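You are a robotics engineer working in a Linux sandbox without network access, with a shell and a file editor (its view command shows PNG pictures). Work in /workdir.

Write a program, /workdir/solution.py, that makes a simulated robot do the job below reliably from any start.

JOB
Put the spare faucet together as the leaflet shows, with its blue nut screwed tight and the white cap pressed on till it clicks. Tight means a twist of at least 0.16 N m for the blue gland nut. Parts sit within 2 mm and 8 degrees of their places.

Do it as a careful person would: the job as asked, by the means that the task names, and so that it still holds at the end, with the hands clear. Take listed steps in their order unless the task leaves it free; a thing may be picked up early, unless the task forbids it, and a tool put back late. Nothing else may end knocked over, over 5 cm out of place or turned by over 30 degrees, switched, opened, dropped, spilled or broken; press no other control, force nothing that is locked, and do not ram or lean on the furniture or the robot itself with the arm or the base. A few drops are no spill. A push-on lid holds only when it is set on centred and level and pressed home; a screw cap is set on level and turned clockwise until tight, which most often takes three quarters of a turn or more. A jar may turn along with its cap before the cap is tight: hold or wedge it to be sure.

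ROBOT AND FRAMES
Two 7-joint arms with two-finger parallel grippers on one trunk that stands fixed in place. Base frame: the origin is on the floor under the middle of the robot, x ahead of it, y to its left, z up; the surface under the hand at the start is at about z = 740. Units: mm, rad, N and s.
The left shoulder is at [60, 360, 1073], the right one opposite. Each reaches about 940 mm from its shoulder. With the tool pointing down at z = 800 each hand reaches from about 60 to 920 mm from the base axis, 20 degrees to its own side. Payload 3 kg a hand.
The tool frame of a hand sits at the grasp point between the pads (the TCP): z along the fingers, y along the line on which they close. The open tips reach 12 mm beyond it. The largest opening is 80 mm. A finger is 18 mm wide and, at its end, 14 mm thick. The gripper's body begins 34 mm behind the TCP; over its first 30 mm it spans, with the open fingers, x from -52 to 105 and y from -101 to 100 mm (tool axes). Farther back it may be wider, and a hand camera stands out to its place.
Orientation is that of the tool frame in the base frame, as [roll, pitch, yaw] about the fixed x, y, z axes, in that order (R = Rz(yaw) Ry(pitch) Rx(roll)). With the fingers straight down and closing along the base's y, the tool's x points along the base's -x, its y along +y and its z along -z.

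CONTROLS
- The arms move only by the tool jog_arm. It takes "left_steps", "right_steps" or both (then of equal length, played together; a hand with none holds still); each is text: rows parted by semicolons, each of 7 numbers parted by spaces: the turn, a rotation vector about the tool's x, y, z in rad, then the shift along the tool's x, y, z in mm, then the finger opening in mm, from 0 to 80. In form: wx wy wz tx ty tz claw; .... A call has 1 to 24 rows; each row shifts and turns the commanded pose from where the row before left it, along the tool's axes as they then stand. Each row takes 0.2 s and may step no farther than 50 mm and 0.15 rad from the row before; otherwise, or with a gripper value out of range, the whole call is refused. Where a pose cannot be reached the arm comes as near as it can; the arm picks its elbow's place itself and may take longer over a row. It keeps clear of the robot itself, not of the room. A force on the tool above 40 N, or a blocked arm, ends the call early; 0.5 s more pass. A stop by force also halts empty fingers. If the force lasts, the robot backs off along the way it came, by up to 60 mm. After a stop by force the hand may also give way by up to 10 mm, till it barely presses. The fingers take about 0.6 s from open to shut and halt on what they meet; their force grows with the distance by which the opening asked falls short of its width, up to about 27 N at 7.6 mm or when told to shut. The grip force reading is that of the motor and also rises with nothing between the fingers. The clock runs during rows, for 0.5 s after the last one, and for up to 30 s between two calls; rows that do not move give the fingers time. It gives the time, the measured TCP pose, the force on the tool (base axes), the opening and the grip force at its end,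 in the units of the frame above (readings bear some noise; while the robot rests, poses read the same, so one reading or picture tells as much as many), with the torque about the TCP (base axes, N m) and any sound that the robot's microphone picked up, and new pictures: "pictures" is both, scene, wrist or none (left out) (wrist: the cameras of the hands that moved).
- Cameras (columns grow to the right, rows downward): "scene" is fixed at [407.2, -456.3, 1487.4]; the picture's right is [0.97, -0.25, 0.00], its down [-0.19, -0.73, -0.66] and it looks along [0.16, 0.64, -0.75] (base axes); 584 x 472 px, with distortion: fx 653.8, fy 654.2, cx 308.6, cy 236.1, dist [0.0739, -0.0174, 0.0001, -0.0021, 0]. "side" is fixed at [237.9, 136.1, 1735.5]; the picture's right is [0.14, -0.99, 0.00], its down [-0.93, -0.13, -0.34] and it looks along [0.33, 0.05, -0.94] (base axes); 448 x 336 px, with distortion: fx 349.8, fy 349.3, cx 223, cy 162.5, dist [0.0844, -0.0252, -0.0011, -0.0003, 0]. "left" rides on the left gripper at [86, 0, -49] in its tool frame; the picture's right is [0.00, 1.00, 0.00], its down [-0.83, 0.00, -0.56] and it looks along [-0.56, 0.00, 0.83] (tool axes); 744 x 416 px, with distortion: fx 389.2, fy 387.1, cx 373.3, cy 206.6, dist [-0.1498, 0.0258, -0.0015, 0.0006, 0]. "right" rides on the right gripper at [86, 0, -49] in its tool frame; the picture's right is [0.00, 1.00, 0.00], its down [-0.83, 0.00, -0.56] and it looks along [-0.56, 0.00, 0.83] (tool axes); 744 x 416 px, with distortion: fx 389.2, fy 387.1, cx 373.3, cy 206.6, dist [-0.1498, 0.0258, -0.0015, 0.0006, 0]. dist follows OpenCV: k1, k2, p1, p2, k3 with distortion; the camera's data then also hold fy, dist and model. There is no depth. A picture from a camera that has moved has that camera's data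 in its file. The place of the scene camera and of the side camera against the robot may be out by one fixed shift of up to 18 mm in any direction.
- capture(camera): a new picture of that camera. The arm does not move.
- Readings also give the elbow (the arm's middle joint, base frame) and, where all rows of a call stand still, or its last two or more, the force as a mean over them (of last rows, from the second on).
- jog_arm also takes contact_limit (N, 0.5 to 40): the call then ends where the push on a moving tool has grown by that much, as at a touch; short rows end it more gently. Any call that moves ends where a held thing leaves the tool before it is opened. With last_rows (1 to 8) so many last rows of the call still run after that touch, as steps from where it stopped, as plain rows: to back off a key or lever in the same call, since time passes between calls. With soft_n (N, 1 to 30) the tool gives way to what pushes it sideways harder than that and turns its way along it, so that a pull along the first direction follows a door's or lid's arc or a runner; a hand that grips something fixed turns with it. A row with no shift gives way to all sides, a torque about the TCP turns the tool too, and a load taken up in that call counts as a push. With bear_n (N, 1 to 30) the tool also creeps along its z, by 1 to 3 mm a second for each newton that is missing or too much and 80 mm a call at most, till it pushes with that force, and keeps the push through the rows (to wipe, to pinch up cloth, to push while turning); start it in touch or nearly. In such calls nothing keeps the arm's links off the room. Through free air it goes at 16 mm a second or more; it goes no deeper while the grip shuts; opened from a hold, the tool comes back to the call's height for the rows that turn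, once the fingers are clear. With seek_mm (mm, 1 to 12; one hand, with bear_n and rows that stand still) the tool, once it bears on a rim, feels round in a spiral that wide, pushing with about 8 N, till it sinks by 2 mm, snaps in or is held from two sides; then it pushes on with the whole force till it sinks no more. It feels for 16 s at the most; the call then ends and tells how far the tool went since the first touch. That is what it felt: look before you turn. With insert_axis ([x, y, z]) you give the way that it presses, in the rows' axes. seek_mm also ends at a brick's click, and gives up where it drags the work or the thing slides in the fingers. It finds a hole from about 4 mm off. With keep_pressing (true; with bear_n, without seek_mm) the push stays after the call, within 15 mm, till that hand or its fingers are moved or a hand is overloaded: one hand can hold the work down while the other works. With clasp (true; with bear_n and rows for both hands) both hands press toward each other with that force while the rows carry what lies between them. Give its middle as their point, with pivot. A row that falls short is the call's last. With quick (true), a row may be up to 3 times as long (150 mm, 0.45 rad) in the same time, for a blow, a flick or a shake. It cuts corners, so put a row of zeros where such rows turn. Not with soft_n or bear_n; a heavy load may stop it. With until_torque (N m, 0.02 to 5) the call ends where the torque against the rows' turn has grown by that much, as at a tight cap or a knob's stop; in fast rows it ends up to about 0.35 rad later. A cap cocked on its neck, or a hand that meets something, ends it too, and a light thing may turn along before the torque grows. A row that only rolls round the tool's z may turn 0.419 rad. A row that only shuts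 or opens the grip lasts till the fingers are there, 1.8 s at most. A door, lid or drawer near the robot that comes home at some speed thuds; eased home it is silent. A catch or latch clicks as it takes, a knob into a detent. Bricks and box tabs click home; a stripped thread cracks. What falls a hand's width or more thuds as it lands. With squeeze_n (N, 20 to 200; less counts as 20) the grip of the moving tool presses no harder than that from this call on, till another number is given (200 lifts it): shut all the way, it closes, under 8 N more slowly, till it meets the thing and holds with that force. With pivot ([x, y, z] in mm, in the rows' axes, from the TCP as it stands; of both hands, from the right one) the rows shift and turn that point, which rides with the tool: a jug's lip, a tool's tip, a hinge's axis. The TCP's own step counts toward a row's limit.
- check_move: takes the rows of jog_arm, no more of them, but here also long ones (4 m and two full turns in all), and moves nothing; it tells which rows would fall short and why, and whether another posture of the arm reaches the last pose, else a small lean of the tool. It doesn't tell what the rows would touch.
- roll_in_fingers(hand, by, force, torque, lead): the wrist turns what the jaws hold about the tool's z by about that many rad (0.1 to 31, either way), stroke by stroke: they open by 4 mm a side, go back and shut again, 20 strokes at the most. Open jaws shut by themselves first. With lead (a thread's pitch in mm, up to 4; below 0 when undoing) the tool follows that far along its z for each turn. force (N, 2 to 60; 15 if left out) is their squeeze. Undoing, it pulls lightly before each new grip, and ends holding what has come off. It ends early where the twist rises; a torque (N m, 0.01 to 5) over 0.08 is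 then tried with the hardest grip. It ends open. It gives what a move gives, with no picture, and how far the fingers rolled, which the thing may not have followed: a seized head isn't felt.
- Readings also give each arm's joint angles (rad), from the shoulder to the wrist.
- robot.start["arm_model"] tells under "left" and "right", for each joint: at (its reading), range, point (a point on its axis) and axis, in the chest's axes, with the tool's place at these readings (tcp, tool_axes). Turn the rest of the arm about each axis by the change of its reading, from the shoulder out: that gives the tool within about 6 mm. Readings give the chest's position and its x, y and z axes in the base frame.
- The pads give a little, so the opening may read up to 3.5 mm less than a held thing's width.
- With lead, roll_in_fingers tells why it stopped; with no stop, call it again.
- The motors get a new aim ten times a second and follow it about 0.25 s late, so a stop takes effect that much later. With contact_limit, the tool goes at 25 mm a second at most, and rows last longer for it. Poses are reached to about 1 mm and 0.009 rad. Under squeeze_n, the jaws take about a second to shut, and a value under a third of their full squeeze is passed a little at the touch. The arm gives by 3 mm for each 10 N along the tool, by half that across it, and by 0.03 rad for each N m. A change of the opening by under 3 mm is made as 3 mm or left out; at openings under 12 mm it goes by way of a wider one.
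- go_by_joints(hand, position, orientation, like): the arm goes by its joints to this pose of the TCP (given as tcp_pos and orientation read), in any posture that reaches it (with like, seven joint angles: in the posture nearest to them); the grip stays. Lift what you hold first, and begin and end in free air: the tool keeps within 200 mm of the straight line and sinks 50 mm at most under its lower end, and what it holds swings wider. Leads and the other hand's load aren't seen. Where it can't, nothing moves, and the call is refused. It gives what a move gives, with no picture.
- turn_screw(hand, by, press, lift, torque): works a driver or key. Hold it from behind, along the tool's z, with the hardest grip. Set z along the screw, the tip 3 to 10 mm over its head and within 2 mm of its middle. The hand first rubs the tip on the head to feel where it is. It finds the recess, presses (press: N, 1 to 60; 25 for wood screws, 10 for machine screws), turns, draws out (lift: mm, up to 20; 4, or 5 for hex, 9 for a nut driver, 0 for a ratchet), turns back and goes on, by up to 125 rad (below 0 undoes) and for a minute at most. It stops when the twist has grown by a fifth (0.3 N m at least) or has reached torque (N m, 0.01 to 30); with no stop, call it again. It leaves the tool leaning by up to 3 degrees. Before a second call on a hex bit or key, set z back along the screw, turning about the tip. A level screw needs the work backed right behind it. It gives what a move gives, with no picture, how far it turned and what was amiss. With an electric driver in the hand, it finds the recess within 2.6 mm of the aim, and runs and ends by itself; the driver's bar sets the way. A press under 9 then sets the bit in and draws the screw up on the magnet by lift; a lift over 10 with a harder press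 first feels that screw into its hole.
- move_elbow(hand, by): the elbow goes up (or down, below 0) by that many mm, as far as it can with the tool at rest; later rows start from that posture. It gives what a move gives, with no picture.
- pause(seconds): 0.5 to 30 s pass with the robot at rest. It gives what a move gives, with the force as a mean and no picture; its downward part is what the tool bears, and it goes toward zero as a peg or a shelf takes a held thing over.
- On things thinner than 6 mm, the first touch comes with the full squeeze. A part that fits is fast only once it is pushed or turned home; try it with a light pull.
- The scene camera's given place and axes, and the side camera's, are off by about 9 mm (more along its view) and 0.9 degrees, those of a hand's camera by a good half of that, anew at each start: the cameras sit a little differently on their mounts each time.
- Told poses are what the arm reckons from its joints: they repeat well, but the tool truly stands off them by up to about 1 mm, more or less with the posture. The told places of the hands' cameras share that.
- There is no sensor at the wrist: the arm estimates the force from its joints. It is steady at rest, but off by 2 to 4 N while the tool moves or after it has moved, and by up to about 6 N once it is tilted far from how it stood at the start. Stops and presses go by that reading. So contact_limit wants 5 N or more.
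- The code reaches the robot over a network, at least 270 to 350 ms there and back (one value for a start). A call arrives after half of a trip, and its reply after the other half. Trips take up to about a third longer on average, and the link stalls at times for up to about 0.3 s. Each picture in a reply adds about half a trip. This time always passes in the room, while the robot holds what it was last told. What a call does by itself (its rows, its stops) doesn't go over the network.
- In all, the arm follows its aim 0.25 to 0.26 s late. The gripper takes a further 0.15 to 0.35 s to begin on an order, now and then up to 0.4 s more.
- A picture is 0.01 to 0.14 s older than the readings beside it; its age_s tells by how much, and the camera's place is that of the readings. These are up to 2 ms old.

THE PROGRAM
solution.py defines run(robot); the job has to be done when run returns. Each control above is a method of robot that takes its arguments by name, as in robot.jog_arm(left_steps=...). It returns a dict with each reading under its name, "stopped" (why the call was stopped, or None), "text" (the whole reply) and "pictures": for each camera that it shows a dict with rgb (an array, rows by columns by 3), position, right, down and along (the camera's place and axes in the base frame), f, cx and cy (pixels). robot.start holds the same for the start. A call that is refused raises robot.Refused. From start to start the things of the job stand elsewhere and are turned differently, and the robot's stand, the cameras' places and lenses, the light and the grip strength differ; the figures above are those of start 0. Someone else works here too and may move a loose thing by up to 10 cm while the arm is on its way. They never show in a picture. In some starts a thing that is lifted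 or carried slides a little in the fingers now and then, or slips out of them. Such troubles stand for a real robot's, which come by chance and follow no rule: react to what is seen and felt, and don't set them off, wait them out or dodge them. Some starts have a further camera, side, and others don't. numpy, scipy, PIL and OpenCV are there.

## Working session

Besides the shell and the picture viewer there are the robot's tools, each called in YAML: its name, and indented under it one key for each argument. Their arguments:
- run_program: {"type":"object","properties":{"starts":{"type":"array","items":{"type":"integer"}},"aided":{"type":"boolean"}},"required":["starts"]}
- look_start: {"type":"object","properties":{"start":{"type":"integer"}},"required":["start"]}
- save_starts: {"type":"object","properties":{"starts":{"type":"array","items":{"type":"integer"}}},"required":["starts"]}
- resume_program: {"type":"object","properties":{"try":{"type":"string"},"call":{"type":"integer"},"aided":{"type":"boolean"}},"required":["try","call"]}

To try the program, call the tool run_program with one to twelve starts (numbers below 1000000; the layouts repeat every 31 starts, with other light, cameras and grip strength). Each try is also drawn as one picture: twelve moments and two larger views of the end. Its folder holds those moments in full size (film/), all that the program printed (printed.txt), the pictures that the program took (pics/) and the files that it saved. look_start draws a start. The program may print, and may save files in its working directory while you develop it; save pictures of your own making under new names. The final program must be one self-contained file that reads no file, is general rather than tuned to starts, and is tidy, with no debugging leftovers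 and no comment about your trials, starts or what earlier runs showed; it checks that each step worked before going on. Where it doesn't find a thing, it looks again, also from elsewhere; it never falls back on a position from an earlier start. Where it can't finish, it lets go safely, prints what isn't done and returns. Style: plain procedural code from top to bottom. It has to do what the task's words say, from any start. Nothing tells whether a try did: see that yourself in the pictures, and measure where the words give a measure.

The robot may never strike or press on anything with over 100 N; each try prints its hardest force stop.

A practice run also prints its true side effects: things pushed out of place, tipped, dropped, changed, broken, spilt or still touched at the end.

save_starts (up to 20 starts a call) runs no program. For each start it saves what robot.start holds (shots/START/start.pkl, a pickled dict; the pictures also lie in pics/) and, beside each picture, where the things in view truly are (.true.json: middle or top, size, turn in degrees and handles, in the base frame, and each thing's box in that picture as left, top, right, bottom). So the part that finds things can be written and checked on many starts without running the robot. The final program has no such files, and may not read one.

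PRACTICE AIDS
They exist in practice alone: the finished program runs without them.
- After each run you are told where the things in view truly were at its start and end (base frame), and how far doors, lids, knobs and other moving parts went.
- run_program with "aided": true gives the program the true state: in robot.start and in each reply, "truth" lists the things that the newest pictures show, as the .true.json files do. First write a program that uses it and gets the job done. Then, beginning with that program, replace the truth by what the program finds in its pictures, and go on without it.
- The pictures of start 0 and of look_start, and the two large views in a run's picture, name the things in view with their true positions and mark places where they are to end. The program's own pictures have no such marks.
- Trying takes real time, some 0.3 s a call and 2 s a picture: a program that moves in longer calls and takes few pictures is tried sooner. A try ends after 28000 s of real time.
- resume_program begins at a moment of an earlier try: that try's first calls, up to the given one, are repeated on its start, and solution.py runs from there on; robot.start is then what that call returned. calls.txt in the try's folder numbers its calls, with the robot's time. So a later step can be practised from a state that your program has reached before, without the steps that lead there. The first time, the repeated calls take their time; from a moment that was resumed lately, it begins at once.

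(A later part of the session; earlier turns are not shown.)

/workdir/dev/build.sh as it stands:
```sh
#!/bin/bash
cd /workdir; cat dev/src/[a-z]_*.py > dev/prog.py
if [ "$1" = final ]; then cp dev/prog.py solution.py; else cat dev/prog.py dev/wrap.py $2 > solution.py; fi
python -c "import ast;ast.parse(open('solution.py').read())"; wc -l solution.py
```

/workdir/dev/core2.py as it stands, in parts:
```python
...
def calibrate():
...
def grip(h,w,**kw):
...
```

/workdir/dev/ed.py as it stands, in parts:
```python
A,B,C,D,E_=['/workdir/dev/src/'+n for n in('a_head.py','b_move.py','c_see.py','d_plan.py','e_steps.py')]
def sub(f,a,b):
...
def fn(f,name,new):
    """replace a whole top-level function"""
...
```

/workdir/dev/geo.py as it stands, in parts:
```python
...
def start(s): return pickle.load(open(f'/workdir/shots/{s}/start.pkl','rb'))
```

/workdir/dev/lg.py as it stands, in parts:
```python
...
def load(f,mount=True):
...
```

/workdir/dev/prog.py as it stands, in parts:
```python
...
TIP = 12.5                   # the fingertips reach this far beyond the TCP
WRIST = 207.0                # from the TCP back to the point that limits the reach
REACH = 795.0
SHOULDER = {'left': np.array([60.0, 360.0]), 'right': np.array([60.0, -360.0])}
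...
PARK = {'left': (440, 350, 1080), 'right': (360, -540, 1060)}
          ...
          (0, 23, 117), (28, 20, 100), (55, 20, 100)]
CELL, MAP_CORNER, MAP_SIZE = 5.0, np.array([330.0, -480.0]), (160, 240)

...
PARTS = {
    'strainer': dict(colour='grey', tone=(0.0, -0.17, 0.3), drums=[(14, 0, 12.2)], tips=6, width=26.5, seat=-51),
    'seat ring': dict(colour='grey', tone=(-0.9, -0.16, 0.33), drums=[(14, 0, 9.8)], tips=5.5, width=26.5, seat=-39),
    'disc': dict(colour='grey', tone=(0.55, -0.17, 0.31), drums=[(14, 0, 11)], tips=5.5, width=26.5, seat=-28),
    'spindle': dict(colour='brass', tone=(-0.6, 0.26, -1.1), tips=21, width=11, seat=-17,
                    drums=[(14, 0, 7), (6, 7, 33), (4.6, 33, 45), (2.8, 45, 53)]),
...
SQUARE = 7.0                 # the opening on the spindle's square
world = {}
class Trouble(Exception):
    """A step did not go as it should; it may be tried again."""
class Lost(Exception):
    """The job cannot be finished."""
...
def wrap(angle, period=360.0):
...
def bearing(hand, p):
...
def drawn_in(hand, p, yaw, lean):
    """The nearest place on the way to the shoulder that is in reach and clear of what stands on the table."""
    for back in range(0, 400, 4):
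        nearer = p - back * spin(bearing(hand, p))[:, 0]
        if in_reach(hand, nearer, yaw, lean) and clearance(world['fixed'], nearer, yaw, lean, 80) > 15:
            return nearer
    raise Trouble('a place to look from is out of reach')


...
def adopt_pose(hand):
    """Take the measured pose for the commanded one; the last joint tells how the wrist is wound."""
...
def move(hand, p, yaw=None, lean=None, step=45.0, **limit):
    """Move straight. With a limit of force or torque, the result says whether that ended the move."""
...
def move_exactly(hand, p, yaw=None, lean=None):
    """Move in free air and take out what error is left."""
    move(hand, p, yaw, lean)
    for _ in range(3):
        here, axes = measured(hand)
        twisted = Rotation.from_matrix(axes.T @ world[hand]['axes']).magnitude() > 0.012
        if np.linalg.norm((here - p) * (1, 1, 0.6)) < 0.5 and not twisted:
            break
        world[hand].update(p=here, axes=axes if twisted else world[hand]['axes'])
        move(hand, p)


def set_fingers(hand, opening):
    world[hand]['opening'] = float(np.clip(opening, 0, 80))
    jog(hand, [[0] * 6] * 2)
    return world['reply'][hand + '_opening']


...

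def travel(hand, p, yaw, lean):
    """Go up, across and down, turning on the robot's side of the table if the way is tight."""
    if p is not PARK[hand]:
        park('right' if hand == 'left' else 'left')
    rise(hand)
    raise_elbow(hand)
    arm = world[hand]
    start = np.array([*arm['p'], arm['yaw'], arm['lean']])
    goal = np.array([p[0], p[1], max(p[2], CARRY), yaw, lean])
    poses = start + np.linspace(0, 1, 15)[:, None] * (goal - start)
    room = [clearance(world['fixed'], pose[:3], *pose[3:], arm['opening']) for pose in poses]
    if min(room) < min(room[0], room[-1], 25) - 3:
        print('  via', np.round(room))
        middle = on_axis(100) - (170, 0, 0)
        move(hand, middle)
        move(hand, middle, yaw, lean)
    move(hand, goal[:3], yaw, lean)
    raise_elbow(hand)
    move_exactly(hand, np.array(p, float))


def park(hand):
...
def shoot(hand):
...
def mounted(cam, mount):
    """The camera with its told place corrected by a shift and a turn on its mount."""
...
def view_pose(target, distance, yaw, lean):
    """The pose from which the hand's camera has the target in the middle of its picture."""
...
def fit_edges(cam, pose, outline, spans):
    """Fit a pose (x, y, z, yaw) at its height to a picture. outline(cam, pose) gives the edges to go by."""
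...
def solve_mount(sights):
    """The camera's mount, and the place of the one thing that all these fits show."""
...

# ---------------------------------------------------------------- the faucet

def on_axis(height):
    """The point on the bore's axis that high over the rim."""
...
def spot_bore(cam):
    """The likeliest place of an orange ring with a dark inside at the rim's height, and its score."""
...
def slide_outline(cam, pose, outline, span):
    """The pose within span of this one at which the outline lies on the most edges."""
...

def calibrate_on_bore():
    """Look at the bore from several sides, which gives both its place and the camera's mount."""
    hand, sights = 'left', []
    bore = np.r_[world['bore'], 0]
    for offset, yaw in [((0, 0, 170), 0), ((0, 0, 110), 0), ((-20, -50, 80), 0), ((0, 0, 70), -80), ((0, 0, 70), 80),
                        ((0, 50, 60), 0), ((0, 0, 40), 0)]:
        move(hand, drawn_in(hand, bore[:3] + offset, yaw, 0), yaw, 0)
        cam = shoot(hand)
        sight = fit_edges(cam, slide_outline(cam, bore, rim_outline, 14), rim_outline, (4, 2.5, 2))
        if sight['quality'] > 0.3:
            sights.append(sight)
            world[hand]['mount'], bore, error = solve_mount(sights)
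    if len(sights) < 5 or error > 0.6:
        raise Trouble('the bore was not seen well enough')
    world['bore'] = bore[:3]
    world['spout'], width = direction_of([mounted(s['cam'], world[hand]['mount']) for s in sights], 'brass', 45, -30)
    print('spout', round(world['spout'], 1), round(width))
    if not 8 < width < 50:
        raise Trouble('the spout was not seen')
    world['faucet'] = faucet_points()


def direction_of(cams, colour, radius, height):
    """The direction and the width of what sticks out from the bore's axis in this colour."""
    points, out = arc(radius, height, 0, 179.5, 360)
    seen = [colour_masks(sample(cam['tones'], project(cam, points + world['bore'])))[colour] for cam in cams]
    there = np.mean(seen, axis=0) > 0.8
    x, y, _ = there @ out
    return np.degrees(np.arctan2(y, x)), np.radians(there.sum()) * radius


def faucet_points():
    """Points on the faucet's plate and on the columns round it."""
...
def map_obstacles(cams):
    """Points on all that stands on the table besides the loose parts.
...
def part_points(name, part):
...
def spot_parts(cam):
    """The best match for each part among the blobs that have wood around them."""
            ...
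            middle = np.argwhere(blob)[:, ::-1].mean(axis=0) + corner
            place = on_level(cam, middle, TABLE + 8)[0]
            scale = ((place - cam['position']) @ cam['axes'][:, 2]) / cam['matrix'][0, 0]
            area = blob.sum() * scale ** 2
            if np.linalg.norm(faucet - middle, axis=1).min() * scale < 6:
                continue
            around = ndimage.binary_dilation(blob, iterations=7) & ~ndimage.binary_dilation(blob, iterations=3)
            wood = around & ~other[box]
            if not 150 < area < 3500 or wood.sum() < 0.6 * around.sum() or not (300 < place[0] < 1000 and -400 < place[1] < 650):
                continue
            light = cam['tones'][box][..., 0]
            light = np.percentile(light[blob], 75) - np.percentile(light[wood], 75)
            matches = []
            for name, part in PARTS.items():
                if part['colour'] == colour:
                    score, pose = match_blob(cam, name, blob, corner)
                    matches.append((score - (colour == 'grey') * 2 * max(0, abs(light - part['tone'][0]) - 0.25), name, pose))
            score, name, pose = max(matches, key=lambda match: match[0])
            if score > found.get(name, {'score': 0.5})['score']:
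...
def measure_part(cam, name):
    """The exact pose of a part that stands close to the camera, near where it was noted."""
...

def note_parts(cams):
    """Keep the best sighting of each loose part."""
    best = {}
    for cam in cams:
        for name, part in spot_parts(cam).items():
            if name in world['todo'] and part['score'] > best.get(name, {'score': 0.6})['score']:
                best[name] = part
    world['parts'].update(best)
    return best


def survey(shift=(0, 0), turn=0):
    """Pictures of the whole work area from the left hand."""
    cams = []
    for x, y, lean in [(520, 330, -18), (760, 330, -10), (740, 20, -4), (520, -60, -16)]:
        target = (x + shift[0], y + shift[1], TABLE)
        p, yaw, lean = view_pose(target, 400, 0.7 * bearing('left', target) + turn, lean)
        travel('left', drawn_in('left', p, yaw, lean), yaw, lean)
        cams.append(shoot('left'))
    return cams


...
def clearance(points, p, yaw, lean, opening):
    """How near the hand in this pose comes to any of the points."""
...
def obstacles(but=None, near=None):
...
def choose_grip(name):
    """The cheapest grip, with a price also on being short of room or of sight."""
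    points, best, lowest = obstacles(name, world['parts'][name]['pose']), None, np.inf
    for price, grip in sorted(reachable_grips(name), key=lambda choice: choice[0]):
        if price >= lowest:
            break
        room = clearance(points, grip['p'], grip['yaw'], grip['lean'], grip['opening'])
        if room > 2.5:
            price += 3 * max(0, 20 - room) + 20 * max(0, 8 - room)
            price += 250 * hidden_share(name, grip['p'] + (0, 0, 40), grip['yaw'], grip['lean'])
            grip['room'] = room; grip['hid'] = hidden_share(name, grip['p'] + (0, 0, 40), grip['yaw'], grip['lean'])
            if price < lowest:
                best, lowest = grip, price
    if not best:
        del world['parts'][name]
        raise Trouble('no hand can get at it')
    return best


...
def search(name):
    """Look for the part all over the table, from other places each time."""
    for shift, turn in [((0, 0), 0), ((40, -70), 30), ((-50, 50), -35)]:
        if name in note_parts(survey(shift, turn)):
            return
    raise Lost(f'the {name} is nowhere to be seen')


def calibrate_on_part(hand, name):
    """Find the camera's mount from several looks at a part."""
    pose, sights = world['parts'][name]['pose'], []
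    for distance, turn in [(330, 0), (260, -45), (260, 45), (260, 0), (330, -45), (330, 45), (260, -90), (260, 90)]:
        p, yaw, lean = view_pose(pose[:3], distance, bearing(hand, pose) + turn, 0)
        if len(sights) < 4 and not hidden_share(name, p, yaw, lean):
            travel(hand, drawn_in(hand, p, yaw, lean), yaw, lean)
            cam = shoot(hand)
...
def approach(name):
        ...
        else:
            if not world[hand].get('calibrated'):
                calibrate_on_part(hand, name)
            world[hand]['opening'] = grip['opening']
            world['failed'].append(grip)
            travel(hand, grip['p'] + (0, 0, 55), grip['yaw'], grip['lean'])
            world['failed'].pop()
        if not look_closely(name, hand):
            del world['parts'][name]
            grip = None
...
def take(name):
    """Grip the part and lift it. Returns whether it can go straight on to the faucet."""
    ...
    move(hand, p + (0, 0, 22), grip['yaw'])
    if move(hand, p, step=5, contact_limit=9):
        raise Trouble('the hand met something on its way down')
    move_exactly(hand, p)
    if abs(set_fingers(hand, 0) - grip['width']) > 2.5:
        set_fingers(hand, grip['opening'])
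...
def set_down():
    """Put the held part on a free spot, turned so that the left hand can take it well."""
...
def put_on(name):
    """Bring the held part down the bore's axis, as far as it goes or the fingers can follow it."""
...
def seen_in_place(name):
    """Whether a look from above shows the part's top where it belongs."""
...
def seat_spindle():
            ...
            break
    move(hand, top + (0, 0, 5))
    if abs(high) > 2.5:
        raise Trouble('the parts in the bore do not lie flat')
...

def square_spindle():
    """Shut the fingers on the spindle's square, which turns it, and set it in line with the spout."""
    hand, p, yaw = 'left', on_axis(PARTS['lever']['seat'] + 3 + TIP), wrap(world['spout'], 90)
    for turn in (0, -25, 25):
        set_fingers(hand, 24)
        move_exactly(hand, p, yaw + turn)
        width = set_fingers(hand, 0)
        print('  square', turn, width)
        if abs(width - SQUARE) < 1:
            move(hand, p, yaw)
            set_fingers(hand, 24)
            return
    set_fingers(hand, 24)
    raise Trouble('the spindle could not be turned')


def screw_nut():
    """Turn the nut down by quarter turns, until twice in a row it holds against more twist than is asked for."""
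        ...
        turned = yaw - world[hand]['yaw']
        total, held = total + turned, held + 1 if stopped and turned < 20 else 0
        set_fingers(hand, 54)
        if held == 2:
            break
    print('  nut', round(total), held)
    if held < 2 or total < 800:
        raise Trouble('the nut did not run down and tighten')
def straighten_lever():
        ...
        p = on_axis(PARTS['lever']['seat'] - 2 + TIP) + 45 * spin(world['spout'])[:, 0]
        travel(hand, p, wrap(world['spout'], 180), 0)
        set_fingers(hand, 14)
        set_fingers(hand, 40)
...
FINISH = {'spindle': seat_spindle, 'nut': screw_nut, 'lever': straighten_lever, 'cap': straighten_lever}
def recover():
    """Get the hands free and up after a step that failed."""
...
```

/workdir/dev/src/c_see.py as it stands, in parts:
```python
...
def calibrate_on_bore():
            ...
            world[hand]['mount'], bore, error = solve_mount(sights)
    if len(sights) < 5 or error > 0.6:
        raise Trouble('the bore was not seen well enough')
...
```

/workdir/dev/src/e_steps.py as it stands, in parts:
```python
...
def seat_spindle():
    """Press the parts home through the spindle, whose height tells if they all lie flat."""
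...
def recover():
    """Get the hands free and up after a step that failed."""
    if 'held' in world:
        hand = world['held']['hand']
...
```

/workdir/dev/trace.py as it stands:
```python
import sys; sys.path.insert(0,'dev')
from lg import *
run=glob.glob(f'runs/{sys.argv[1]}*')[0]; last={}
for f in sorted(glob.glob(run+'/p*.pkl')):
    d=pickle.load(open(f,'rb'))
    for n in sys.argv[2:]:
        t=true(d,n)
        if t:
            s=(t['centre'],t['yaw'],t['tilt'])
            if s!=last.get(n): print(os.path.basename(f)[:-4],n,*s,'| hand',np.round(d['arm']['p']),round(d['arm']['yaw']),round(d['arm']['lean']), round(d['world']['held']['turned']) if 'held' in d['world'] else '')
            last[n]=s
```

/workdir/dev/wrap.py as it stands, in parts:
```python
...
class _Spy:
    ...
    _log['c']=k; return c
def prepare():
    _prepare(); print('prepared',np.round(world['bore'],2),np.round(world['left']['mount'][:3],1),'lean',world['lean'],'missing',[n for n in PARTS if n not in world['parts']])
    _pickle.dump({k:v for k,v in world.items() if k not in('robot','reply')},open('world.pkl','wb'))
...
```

View /workdir/dev/m.png

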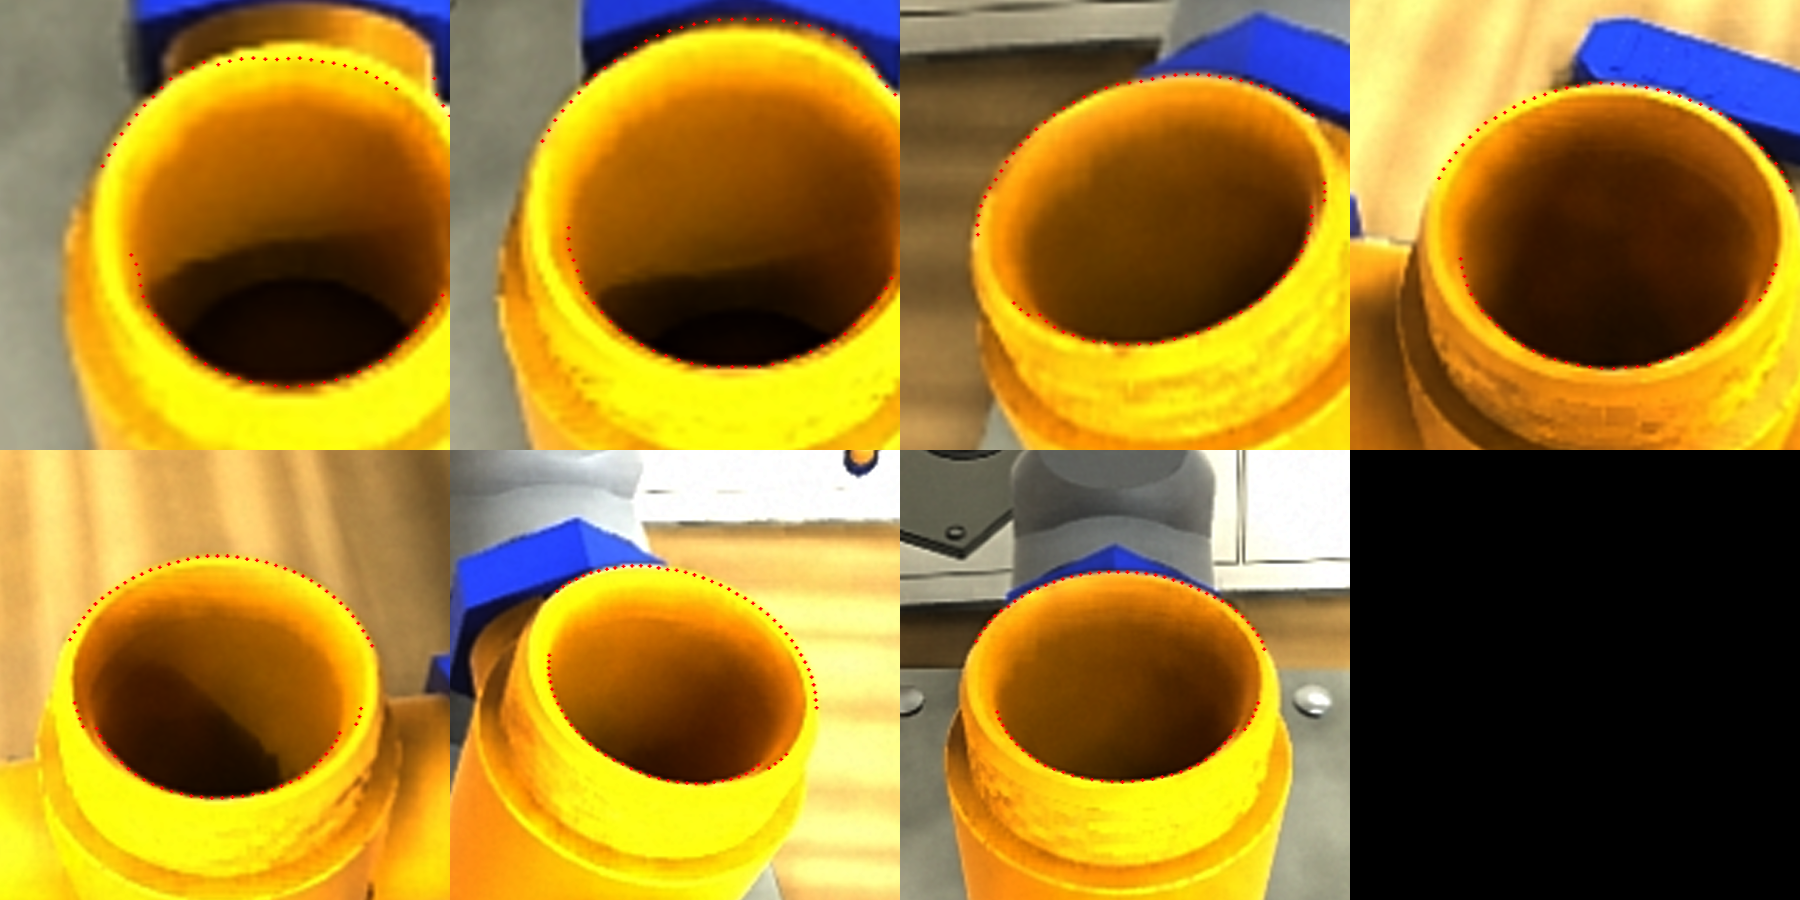

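```bash
cd /workdir; tail -22 runs/031_start160/calls.txt | tr '\n' ';'; ls runs/031_start160/film; python dev/trace.py 031_start160 spindle 'seat ring'; cat > /tmp/x.py <<'EOF'

def setup(robot, run):
    w=_pickle.load(open(f'/workdir/runs/{run}/world.pkl','rb'))
    world.clear(); world.update(w); world.update(robot=_Spy(robot),reply=robot.start)
    for h in SHOULDER:
        adopt_pose(h); world[h]['opening']=robot.start[h+'_opening'] if robot.start[h+'_gripper_force']<8 else 0
    world['right']['p']=np.array(PARK['right'],float)
EOF
cp /tmp/x.py dev/setup.py
```

```text
357 526.6 s jog_arm;358 527.7 s jog_arm;359 528.8 s jog_arm;360 529.9 s jog_arm;361 530.2 s capture;362 532.0 s jog_arm;363 533.4 s jog_arm;364 534.5 s jog_arm;365 535.6 s jog_arm;366 538.9 s jog_arm;367 541.0 s jog_arm;368 542.1 s jog_arm;369 543.9 s jog_arm;370 545.0 s jog_arm;371 546.2 s jog_arm;372 547.5 s jog_arm;373 551.5 s jog_arm;374 552.7 s move_elbow;375 553.9 s jog_arm;376 554.9 s jog_arm;377 556.0 s jog_arm;378 557.1 s jog_arm;00_0s.png
01_24s.png
02_61s.png
03_84s.png
04_106s.png
05_134s.png
06_187s.png
07_234s.png
08_295s.png
09_364s.png
10_500s.png
11_557s.png
p001_strainer_survey spindle [731.0, 195.0, 766.0] -15.0 0 | hand [ 475.  332. 1051.] -3 -18 
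p001_strainer_survey seat ring [812.0, -145.0, 745.0] 96.0 0 | hand [ 475.  332. 1051.] -3 -18 
p033_seatring_take seat ring [812.0, -144.0, 746.0] 96.0 0 | hand [ 815. -143.  758.] 20 0 -20
p034_seatring_look_at_faucet seat ring [783.0, -119.0, 745.0] 98.0 0 | hand [776.  70. 921.] 0 0 
p045_seatring_take seat ring [783.0, -119.0, 746.0] 96.0 1 | hand [ 787. -117.  758.] 20 0 -20
p046_seatring_look_closely seat ring [467.0, 96.0, 745.0] 123.0 0 | hand [470. 100. 813.] -30 0 
p048_seatring_take seat ring [467.0, 97.0, 746.0] 123.0 0 | hand [467.  97. 758.] -30 0 30
p049_seatring_put_on seat ring [720.0, 70.0, 863.0] 154.0 0 | hand [720.  70. 875.] 0 0 30
p050_seatring_look_at_faucet seat ring [720.0, 71.0, 811.0] 154.0 0 | hand [776.  70. 921.] 0 0 
p059_spindle_look_closely spindle [819.0, 195.0, 766.0] -20.0 0 | hand [730. 194. 828.] -50 0 
p062_spindle_take spindle [819.0, 195.0, 767.0] -20.0 0 | hand [819. 195. 774.] 10 0 -10
p063_spindle_put_on spindle [719.0, 70.0, 882.0] -31.0 0 | hand [720.  70. 890.] 0 0 -10
p064_spindle_look_at_faucet spindle [720.0, 71.0, 854.0] -31.0 0 | hand [776.  70. 921.] 0 0 
```

```bash
cd /workdir; sed -i 's/if len(sights) < 5 or error > 0.6:/if len(sights) < 5 or error > 1.0:/' dev/src/c_see.py; (cat dev/setup.py; cat <<'EOF'
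def run(robot):
    setup(robot,'031_start160')
    try: seat_spindle()
    except Trouble as t: print(t)
    print(open('log.txt').read())
EOF
) > /tmp/x.py; dev/build.sh dev /tmp/x.py
```

```text
1197 solution.py
```

resume_program:
  try: "031_start160"
  call: 361
  aided: true

```text
start 160: the program ran to its end; ended at 549 s after 12 calls; force stops 1, the hardest at 51 N; side effects: none; picture: runs/032_start160/film.png
truly, at the start (base frame, mm): steel strainer cup middle [823.0, 243.0, 746.0], turned -134.0 degrees; black seat ring middle [812.0, -145.0, 745.0], turned 96.0 degrees; white valve disc middle [653.0, -18.0, 745.0], turned 54.0 degrees; brass spindle middle [731.0, 195.0, 766.0], turned -15.0 degrees; red packing ring middle [594.0, 194.0, 745.0], turned -19.0 degrees; blue faucet lever middle [503.0, -67.0, 746.0], turned -109.0 degrees; blue gland nut middle [626.0, 74.0, 748.0], turned -63.0 degrees; white lever cap middle [736.0, -61.0, 746.0], turned -2.0 degrees; fan wheel middle [620.0, -460.0, 761.0], turned -90.0 degrees
truly, at the end (base frame, mm): steel strainer cup middle [720.0, 70.0, 800.0], turned -113.0 degrees; black seat ring middle [720.0, 71.0, 811.0], turned 154.0 degrees; white valve disc middle [720.0, 71.0, 822.0], turned -90.0 degrees; brass spindle middle [720.0, 70.0, 854.0], turned -32.0 degrees; red packing ring middle [594.0, 194.0, 745.0], turned -19.0 degrees; blue faucet lever middle [503.0, -67.0, 746.0], turned -109.0 degrees; blue gland nut middle [626.0, 74.0, 748.0], turned -63.0 degrees; white lever cap middle [736.0, -61.0, 746.0], turned -2.0 degrees; faucet leaflet middle [976.0, 158.0, 873.0], turned -91.0 degrees; fan wheel middle [620.0, -460.0, 761.0], turned -90.0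 degrees
  spindle high -1.5
   ~stop 548.5 stopped in row 1 (left hand): the force on the tool passed its limit at 51 N (the readings are from after the stop); the commanded pose is now the mea [723.2, 67.9, 888.6] 24.1
stopped in row 1 (left hand): the force on the tool passed its limit at 51 N (the readings are from after the stop); the commanded pose is now the measured one
1 532.0 move<rise<travel<seat_spindle l [776.1, 71.2, 925.1] y0.3 l-0.1 F[-1.3, -0.2, 0.1] Tz0.01 o0.0 e[ 334  242 1205]   
2 533.5 move<travel<seat_spindle l [719.6, 70.4, 924.4] y-0.1 l-0.1 F[-0.5, -0.3, 1.5] Tz0.12 o0.0 e[ 298  246 1266]   
3 534.8 move<move_exactly<travel<seat_spindle l [719.9, 69.8, 907.8] y-0.1 l-0.1 F[-1.6, -0.7, -0.2] Tz0.04 o0.0 e[ 302  244 1259]   
4 535.8 move<move_exactly<travel<seat_spindle l [719.6, 70.8, 907.1] y-0.1 l-0.1 F[-1.4, -0.8, -0.6] Tz0.02 o0.0 e[ 302  245 1260]   
5 536.9 move<move_exactly<travel<seat_spindle l [719.7, 69.7, 907.3] y-0.1 l-0.1 F[-0.9, -0.4, -0.7] Tz0.04 o0.0 e[ 302  244 1259]   
6 538.0 move<move_exactly<travel<seat_spindle l [719.7, 70.8, 907.3] y-0.1 l-0.1 F[-1.0, -1.3, -0.7] Tz0.12 o0.0 e[ 302  245 1260]   
7 541.3 move<seat_spindle l [720.0, 70.7, 892.5] y-0.1 l0.0 F[-2.1, 0.1, 3.4] Tz0.13 o0.0 e[ 306  243 1254] {'contact_limit': 7}  
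8 543.4 press<seat_spindle l [720.9, 69.7, 892.0] y-0.1 l0.3 F[-3.3, 0.0, 12.6] Tz0.08 o0.0 e[ 306  243 1253] {'bear_n': 12}  
9 544.5 move<seat_spindle l [719.4, 71.0, 892.7] y-0.2 l-0.1 F[0.5, -1.9, 3.9] Tz0.01 o0.0 e[ 305  243 1254]   
10 546.2 set_fingers<square_spindle<seat_spindle l [719.4, 71.2, 893.5] y-0.2 l-0.1 F[-0.5, -1.3, 5.2] Tz-0.02 o23.9 e[ 305  244 1255]   
11 547.3 move<move_exactly<square_spindle<seat_spindle l [722.8, 68.2, 891.1] y-0.3 l0.9 F[-2.8, -2.1, 34.0] Tz0.11 o24.4 e[ 307  244 1253]   
12 548.5 move<move_exactly<square_spindle<seat_spindle l [723.2, 67.9, 888.6] y-0.1 l1.1 F[-0.8, 0.3, 0.3] Tz0.12 o24.1 e[ 307  244 1253]   stopped in row 1 (left hand): the force on the tool passed its limit at 51 N (the readings are from after the
```

```bash
cd /workdir; cat > /tmp/e.py <<'EOF'
import sys; sys.path.insert(0,'/workdir/dev')
from ed import *
sub(B,"(1, 1, 0.6)) < 0.5 and","(1, 1, 0.6)) < 0.6 and")
sub(B,'''def set_fingers(hand, opening):''','''def lower(hand, p):
    """Go down where nothing should be in the way."""
    if move(hand, p, step=5, contact_limit=9):
        raise Trouble('the hand met something on its way down')
    move_exactly(hand, p)


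def set_fingers(hand, opening):''')
sub(B,"clearance(world['fixed'], nearer, yaw, lean, 80) > 15","clearance(obstacles(), nearer, yaw, lean, 80) > 15")
sub(D,'''    if move(hand, p, step=5, contact_limit=9):
        raise Trouble('the hand met something on its way down')
    move_exactly(hand, p)
''','''    lower(hand, p)
''')
fn(C,'calibrate_on_bore','')
sub(C,'''# ---------------------------------------------------------------- the faucet
''','''def calibrate(hand, pose, find):
    """Look at one thing from several sides, which gives both its pose and the camera's mount.

    find(cam, pose) fits the thing to a picture. Returns its pose and the pictures.
    """
    ahead, sights = bearing(hand, pose) / 2, []
    for offset, turn in [((0, 0, 170), 0), ((0, 0, 110), 0), ((-20, -50, 80), 0), ((0, 0, 70), -75), ((0, 0, 70), 75),
                         ((0, 50, 60), 0), ((0, 0, 45), 0)]:
        travel(hand, drawn_in(hand, pose[:3] + offset, ahead + turn, 0), ahead + turn, 0)
        sight = find(shoot(hand), pose)
        if sight['quality'] > 0.35:
            sights.append(sight)
            mount, pose, error = solve_mount(sights)
            world[hand]['mount'] = mount
    print('  calibrated', hand, len(sights), sights and (round(error, 2), np.round(mount[:3], 1), np.round(pose, 1)))
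    if len(sights) < 5 or error > 1.0:
        world[hand]['mount'] = np.zeros(6)
        raise Trouble(f'the looks of the {hand} camera do not agree')
    world[hand]['calibrated'] = True
    return pose, [mounted(sight['cam'], mount) for sight in sights]


# ---------------------------------------------------------------- the faucet
''')
sub(C,'''def direction_of(''','''def measure_bore(cam, pose):
    return fit_edges(cam, slide_outline(cam, pose, rim_outline, 14), rim_outline, (4, 2.5, 2))


def direction_of(''')
fn(D,'calibrate_on_part','')
fn(D,'look_closely','''
def look_closely(cam, name):
    """Spot and measure the part in a picture. A fit counts for less where the part was not also spotted."""
    seen = name in note_parts([cam])
    sight = measure_part(cam, name)
    print('   look', seen, round(sight['quality'], 2), np.round(sight['pose'], 1)) if sight['quality'] < 0.75 else None
    sight['quality'] -= 0.15 * (not seen)
    if sight['quality'] > 0.35:
        world['parts'][name]['pose'] = sight['pose']
    return sight
''')
sub(D,'''            if not world[hand].get('calibrated'):
                calibrate_on_part(hand, name)
            world[hand]['opening'] = grip['opening']
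            world['failed'].append(grip)
''','''            world['failed'].append(grip)
            if not world[hand].get('calibrated'):
                calibrate(hand, world['parts'][name]['pose'], lambda cam, _: look_closely(cam, name))
            world[hand]['opening'] = grip['opening']
''')
sub(D,"        if not look_closely(name, hand):","        if look_closely(shoot(hand), name)['quality'] <= 0.35:")
fn(E_,'prepare','''
def prepare(shift, turn):
    """Find the faucet, the parts and what is in the way."""
    cams = survey(shift, turn)
    rough = max((spot_bore(cam) for cam in cams), key=lambda spot: spot[0])[1]
    p, yaw, lean = view_pose(rough, 260, bearing('left', rough), 0)
    travel('left', drawn_in('left', p, yaw, lean), yaw, lean)
    bore, close = calibrate('left', np.r_[spot_bore(shoot('left'))[1], 0], measure_bore)
    world['bore'] = bore[:3]
    world['spout'], width = direction_of(close, 'brass', 45, -30)
    print('spout', round(world['spout'], 1), round(width))
    if not 8 < width < 50:
        raise Trouble('the spout was not seen')
    world['faucet'] = faucet_points()
    cams = [mounted(cam, world['left']['mount']) for cam in cams]
    note_parts(cams)
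    map_obstacles(cams)
    beyond = np.linalg.norm(world['bore'][:2] - SHOULDER['left']) - REACH
    world['lean'] = float(np.ceil(np.degrees(np.arcsin(max(0, beyond) / (0.68 * WRIST)))))
''')
sub(E_,"    move(hand, top + (0, 0, 5))\n","    move_exactly(hand, top + (0, 0, 14))\n")
fn(E_,'square_spindle','''
def square_spindle():
    """Shut the fingers on the spindle's square, which turns it, and set it in line with the spout."""
    hand, p, yaw = 'left', on_axis(PARTS['lever']['seat'] + 3 + TIP), wrap(world['spout'], 90)
    set_fingers(hand, 24)
    lower(hand, p)
    for turn in (0, 30, -30):
        move_exactly(hand, p, yaw + turn)
        width = set_fingers(hand, 0)
        print('  square', turn, width)
        if abs(width - SQUARE) < 1:
            move(hand, p, yaw)
        set_fingers(hand, 24)
        if abs(width - SQUARE) < 1:
            return
    raise Trouble('the spindle could not be turned')
''')
sub(E_,'''    travel(hand, p, yaw, lean)
    total, held = 0, 0
''','''    travel(hand, p + (0, 0, 25), yaw, lean)
    lower(hand, p)
    held = 0
''')
sub(E_,'''        total, held = total + turned, held + 1 if stopped and turned < 20 else 0
''','''        world['screwed'] += turned
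        held = held + 1 if stopped and turned < 20 else 0
''')
sub(E_,'''    print('  nut', round(total), held)
    if held < 2 or total < 800:''','''    print('  nut', round(world['screwed']), held)
    if held < 2 or world['screwed'] < 800:''')
sub(E_,'''        travel(hand, p, wrap(world['spout'], 180), 0)
''','''        travel(hand, p + (0, 0, 25), wrap(world['spout'], 180), 0)
        lower(hand, p)
''')
fn(E_,'fit','''
def persist(step, tries):
    """Do the step with the first of these arguments, and with the next whenever it fails."""
    for arguments in tries:
        try:
            return step(*arguments)
        except Trouble as trouble:
            reason = trouble
            print(f'{world["todo"][0]}: {trouble}')
            recover()
    raise Lost(reason)


def fit(name):
    """Fetch the part and put it on, unless a try that was cut short has left it in its place."""
    if name not in world['parts'] and world['brought'] == name and seen_in_place(name):
        return
    while not take(name):
        set_down()
    world['brought'] = name
    put_on(name)
    if not seen_in_place(name):
        world['brought'] = None
        raise Trouble('it is not in its place')
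''')
fn(E_,'run','''
def run(robot):
    world.clear()
    world.update(robot=robot, reply=robot.start, parts={}, todo=list(PARTS), failed=[], fixed=np.zeros((0, 3)),
                 brought=None, screwed=0.0)
    for hand in SHOULDER:
        world[hand] = dict(opening=80.0, mount=np.zeros(6))
        adopt_pose(hand)
    try:
        persist(prepare, SURVEYS)
        for name in PARTS:
            persist(fit, [[name]] * 8)
            if name in FINISH:
                persist(FINISH[name], [[]] * 3)
            world['todo'].remove(name)
            fitted = dict(pose=np.r_[on_axis(PARTS[name]['seat']), world['spout']], tipped=0)
            world['fixed'] = np.vstack([world['fixed'], part_points(name, fitted)[::2]])
    except (Trouble, Lost, robot.Refused) as trouble:
        print(f'Not done: {", ".join(world["todo"])} ({trouble})')
    try:
        recover()
        for hand in ('right', 'left'):
            park(hand)
    except (Trouble, robot.Refused) as trouble:
        print(f'The hands could not be moved clear ({trouble})')
''')
sub(D,"[((0, 0), 0), ((40, -70), 30), ((-50, 50), -35)]","SURVEYS")
sub(A,"CELL, MAP_CORNER","SURVEYS = [((0, 0), 0), ((40, -70), 30), ((-50, 50), -35)]     # a shift and a turn for each round of looks\nCELL, MAP_CORNER")
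sub(C,"def survey(shift=(0, 0), turn=0):","def survey(shift, turn):")
sub('/workdir/dev/wrap.py',"def prepare():\n    _prepare();","def prepare(*a):\n    _prepare(*a);")
EOF
python /tmp/e.py; dev/build.sh; python -m pyflakes dev/prog.py 2>/dev/null; sed -n '/^def approach/,/^def take/p' dev/src/d_plan.py
```

```text
1200 solution.py
def approach(name):
    """Bring a hand over the part, until two looks agree on how to grip it."""
    grip, looks = None, 0
    for _ in range(12):
        if name not in world['parts']:
            search(name)
        last, grip = grip, choose_grip(name)
        hand = grip['hand']
        looks = looks + 1 if last and same_grip(grip, last, 5) else 0
        if looks == 2 and np.linalg.norm(grip['p'] - last['p']) < 3:
            return grip
        if looks:
            looks = 1
            move_exactly(hand, grip['p'] + (0, 0, 22), grip['yaw'])
        else:
            world['failed'].append(grip)
            if not world[hand].get('calibrated'):
                calibrate(hand, world['parts'][name]['pose'], lambda cam, _: look_closely(cam, name))
            world[hand]['opening'] = grip['opening']
            travel(hand, grip['p'] + (0, 0, 55), grip['yaw'], grip['lean'])
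            world['failed'].pop()
        if look_closely(shoot(hand), name)['quality'] <= 0.35:
            del world['parts'][name]
            grip = None
    raise Trouble('it was not seen clearly')


def take(name):
```

```bash
cd /workdir; cat > /tmp/e.py <<'EOF'
import sys; sys.path.insert(0,'/workdir/dev')
from ed import *
sub(D,'''        del world['parts'][name]
        raise Trouble('no hand can get at it')''','''        raise Trouble('no hand can get at it')''')
sub(E_,'''    """Get the hands free and up after a step that failed."""
''','''    """Get the hands free and up after a step that failed. The part in question has to be found anew."""
    for name in world['todo'][:1]:
        world['parts'].pop(name, None)
''')
sub(C,"""            if not 150 < area < 3500 or wood.sum() < 0.6 * around.sum() or not (300 < place[0] < 1000 and -400 < place[1] < 650):
                continue
""","""            if not 150 < area < 3500 or wood.sum() < 0.6 * around.sum() or np.linalg.norm(place - world['bore']) > 480:
                continue
""")
fn(C,'note_parts','''
def note_parts(cams):
    """Keep the best sighting of each loose part, unless it is too far from where the part was to be the same."""
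    best = {}
    for cam in cams:
        for name, part in spot_parts(cam).items():
            moved = np.linalg.norm((part['pose'] - world['parts'].get(name, part)['pose'])[:2])
            if name in world['todo'] and moved < 130 and part['score'] > best.get(name, {'score': 0.6})['score']:
                best[name] = part
    world['parts'].update(best)
    return best
''')
EOF
python /tmp/e.py; dev/build.sh; python - <<'EOF'
import pickle,numpy as np
L=pickle.load(open('/workdir/dev/layouts.pkl','rb')); B=pickle.load(open('/workdir/dev/bores.pkl','rb'))
print(B)
d=[(np.array(t['centre'][:2])-B[s]) for s in B for n,t in L[s].items() if any(k in n for k in('strainer','seat ring','valve disc','spindle','packing','gland','lever'))]
d=np.array(d); print(d.min(0),d.max(0),np.linalg.norm(d,axis=1).max())
EOF
```

```text
1202 solution.py
{0: (720, 170), 1: (670, 70), 2: (720, 120), 3: (670, 120), 4: (720, 70), 5: (720, 70), 6: (670, 70), 7: (770, 70), 8: (720, 70), 9: (720, 70), 10: (720, 170), 11: (720, 70), 12: (670, 70), 13: (770, 70), 14: (770, 70), 15: (720, 70), 16: (720, 70), 17: (720, 170), 18: (720, 70), 19: (670, 170), 20: (670, 120), 21: (670, 70), 22: (720, 120), 23: (670, 120), 24: (820, 70), 25: (720, 170), 26: (670, 70), 27: (670, 70), 28: (670, 120), 29: (720, 70), 30: (720, 70)}
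[-302. -349.] [185. 347.] 350.9558376776201
```

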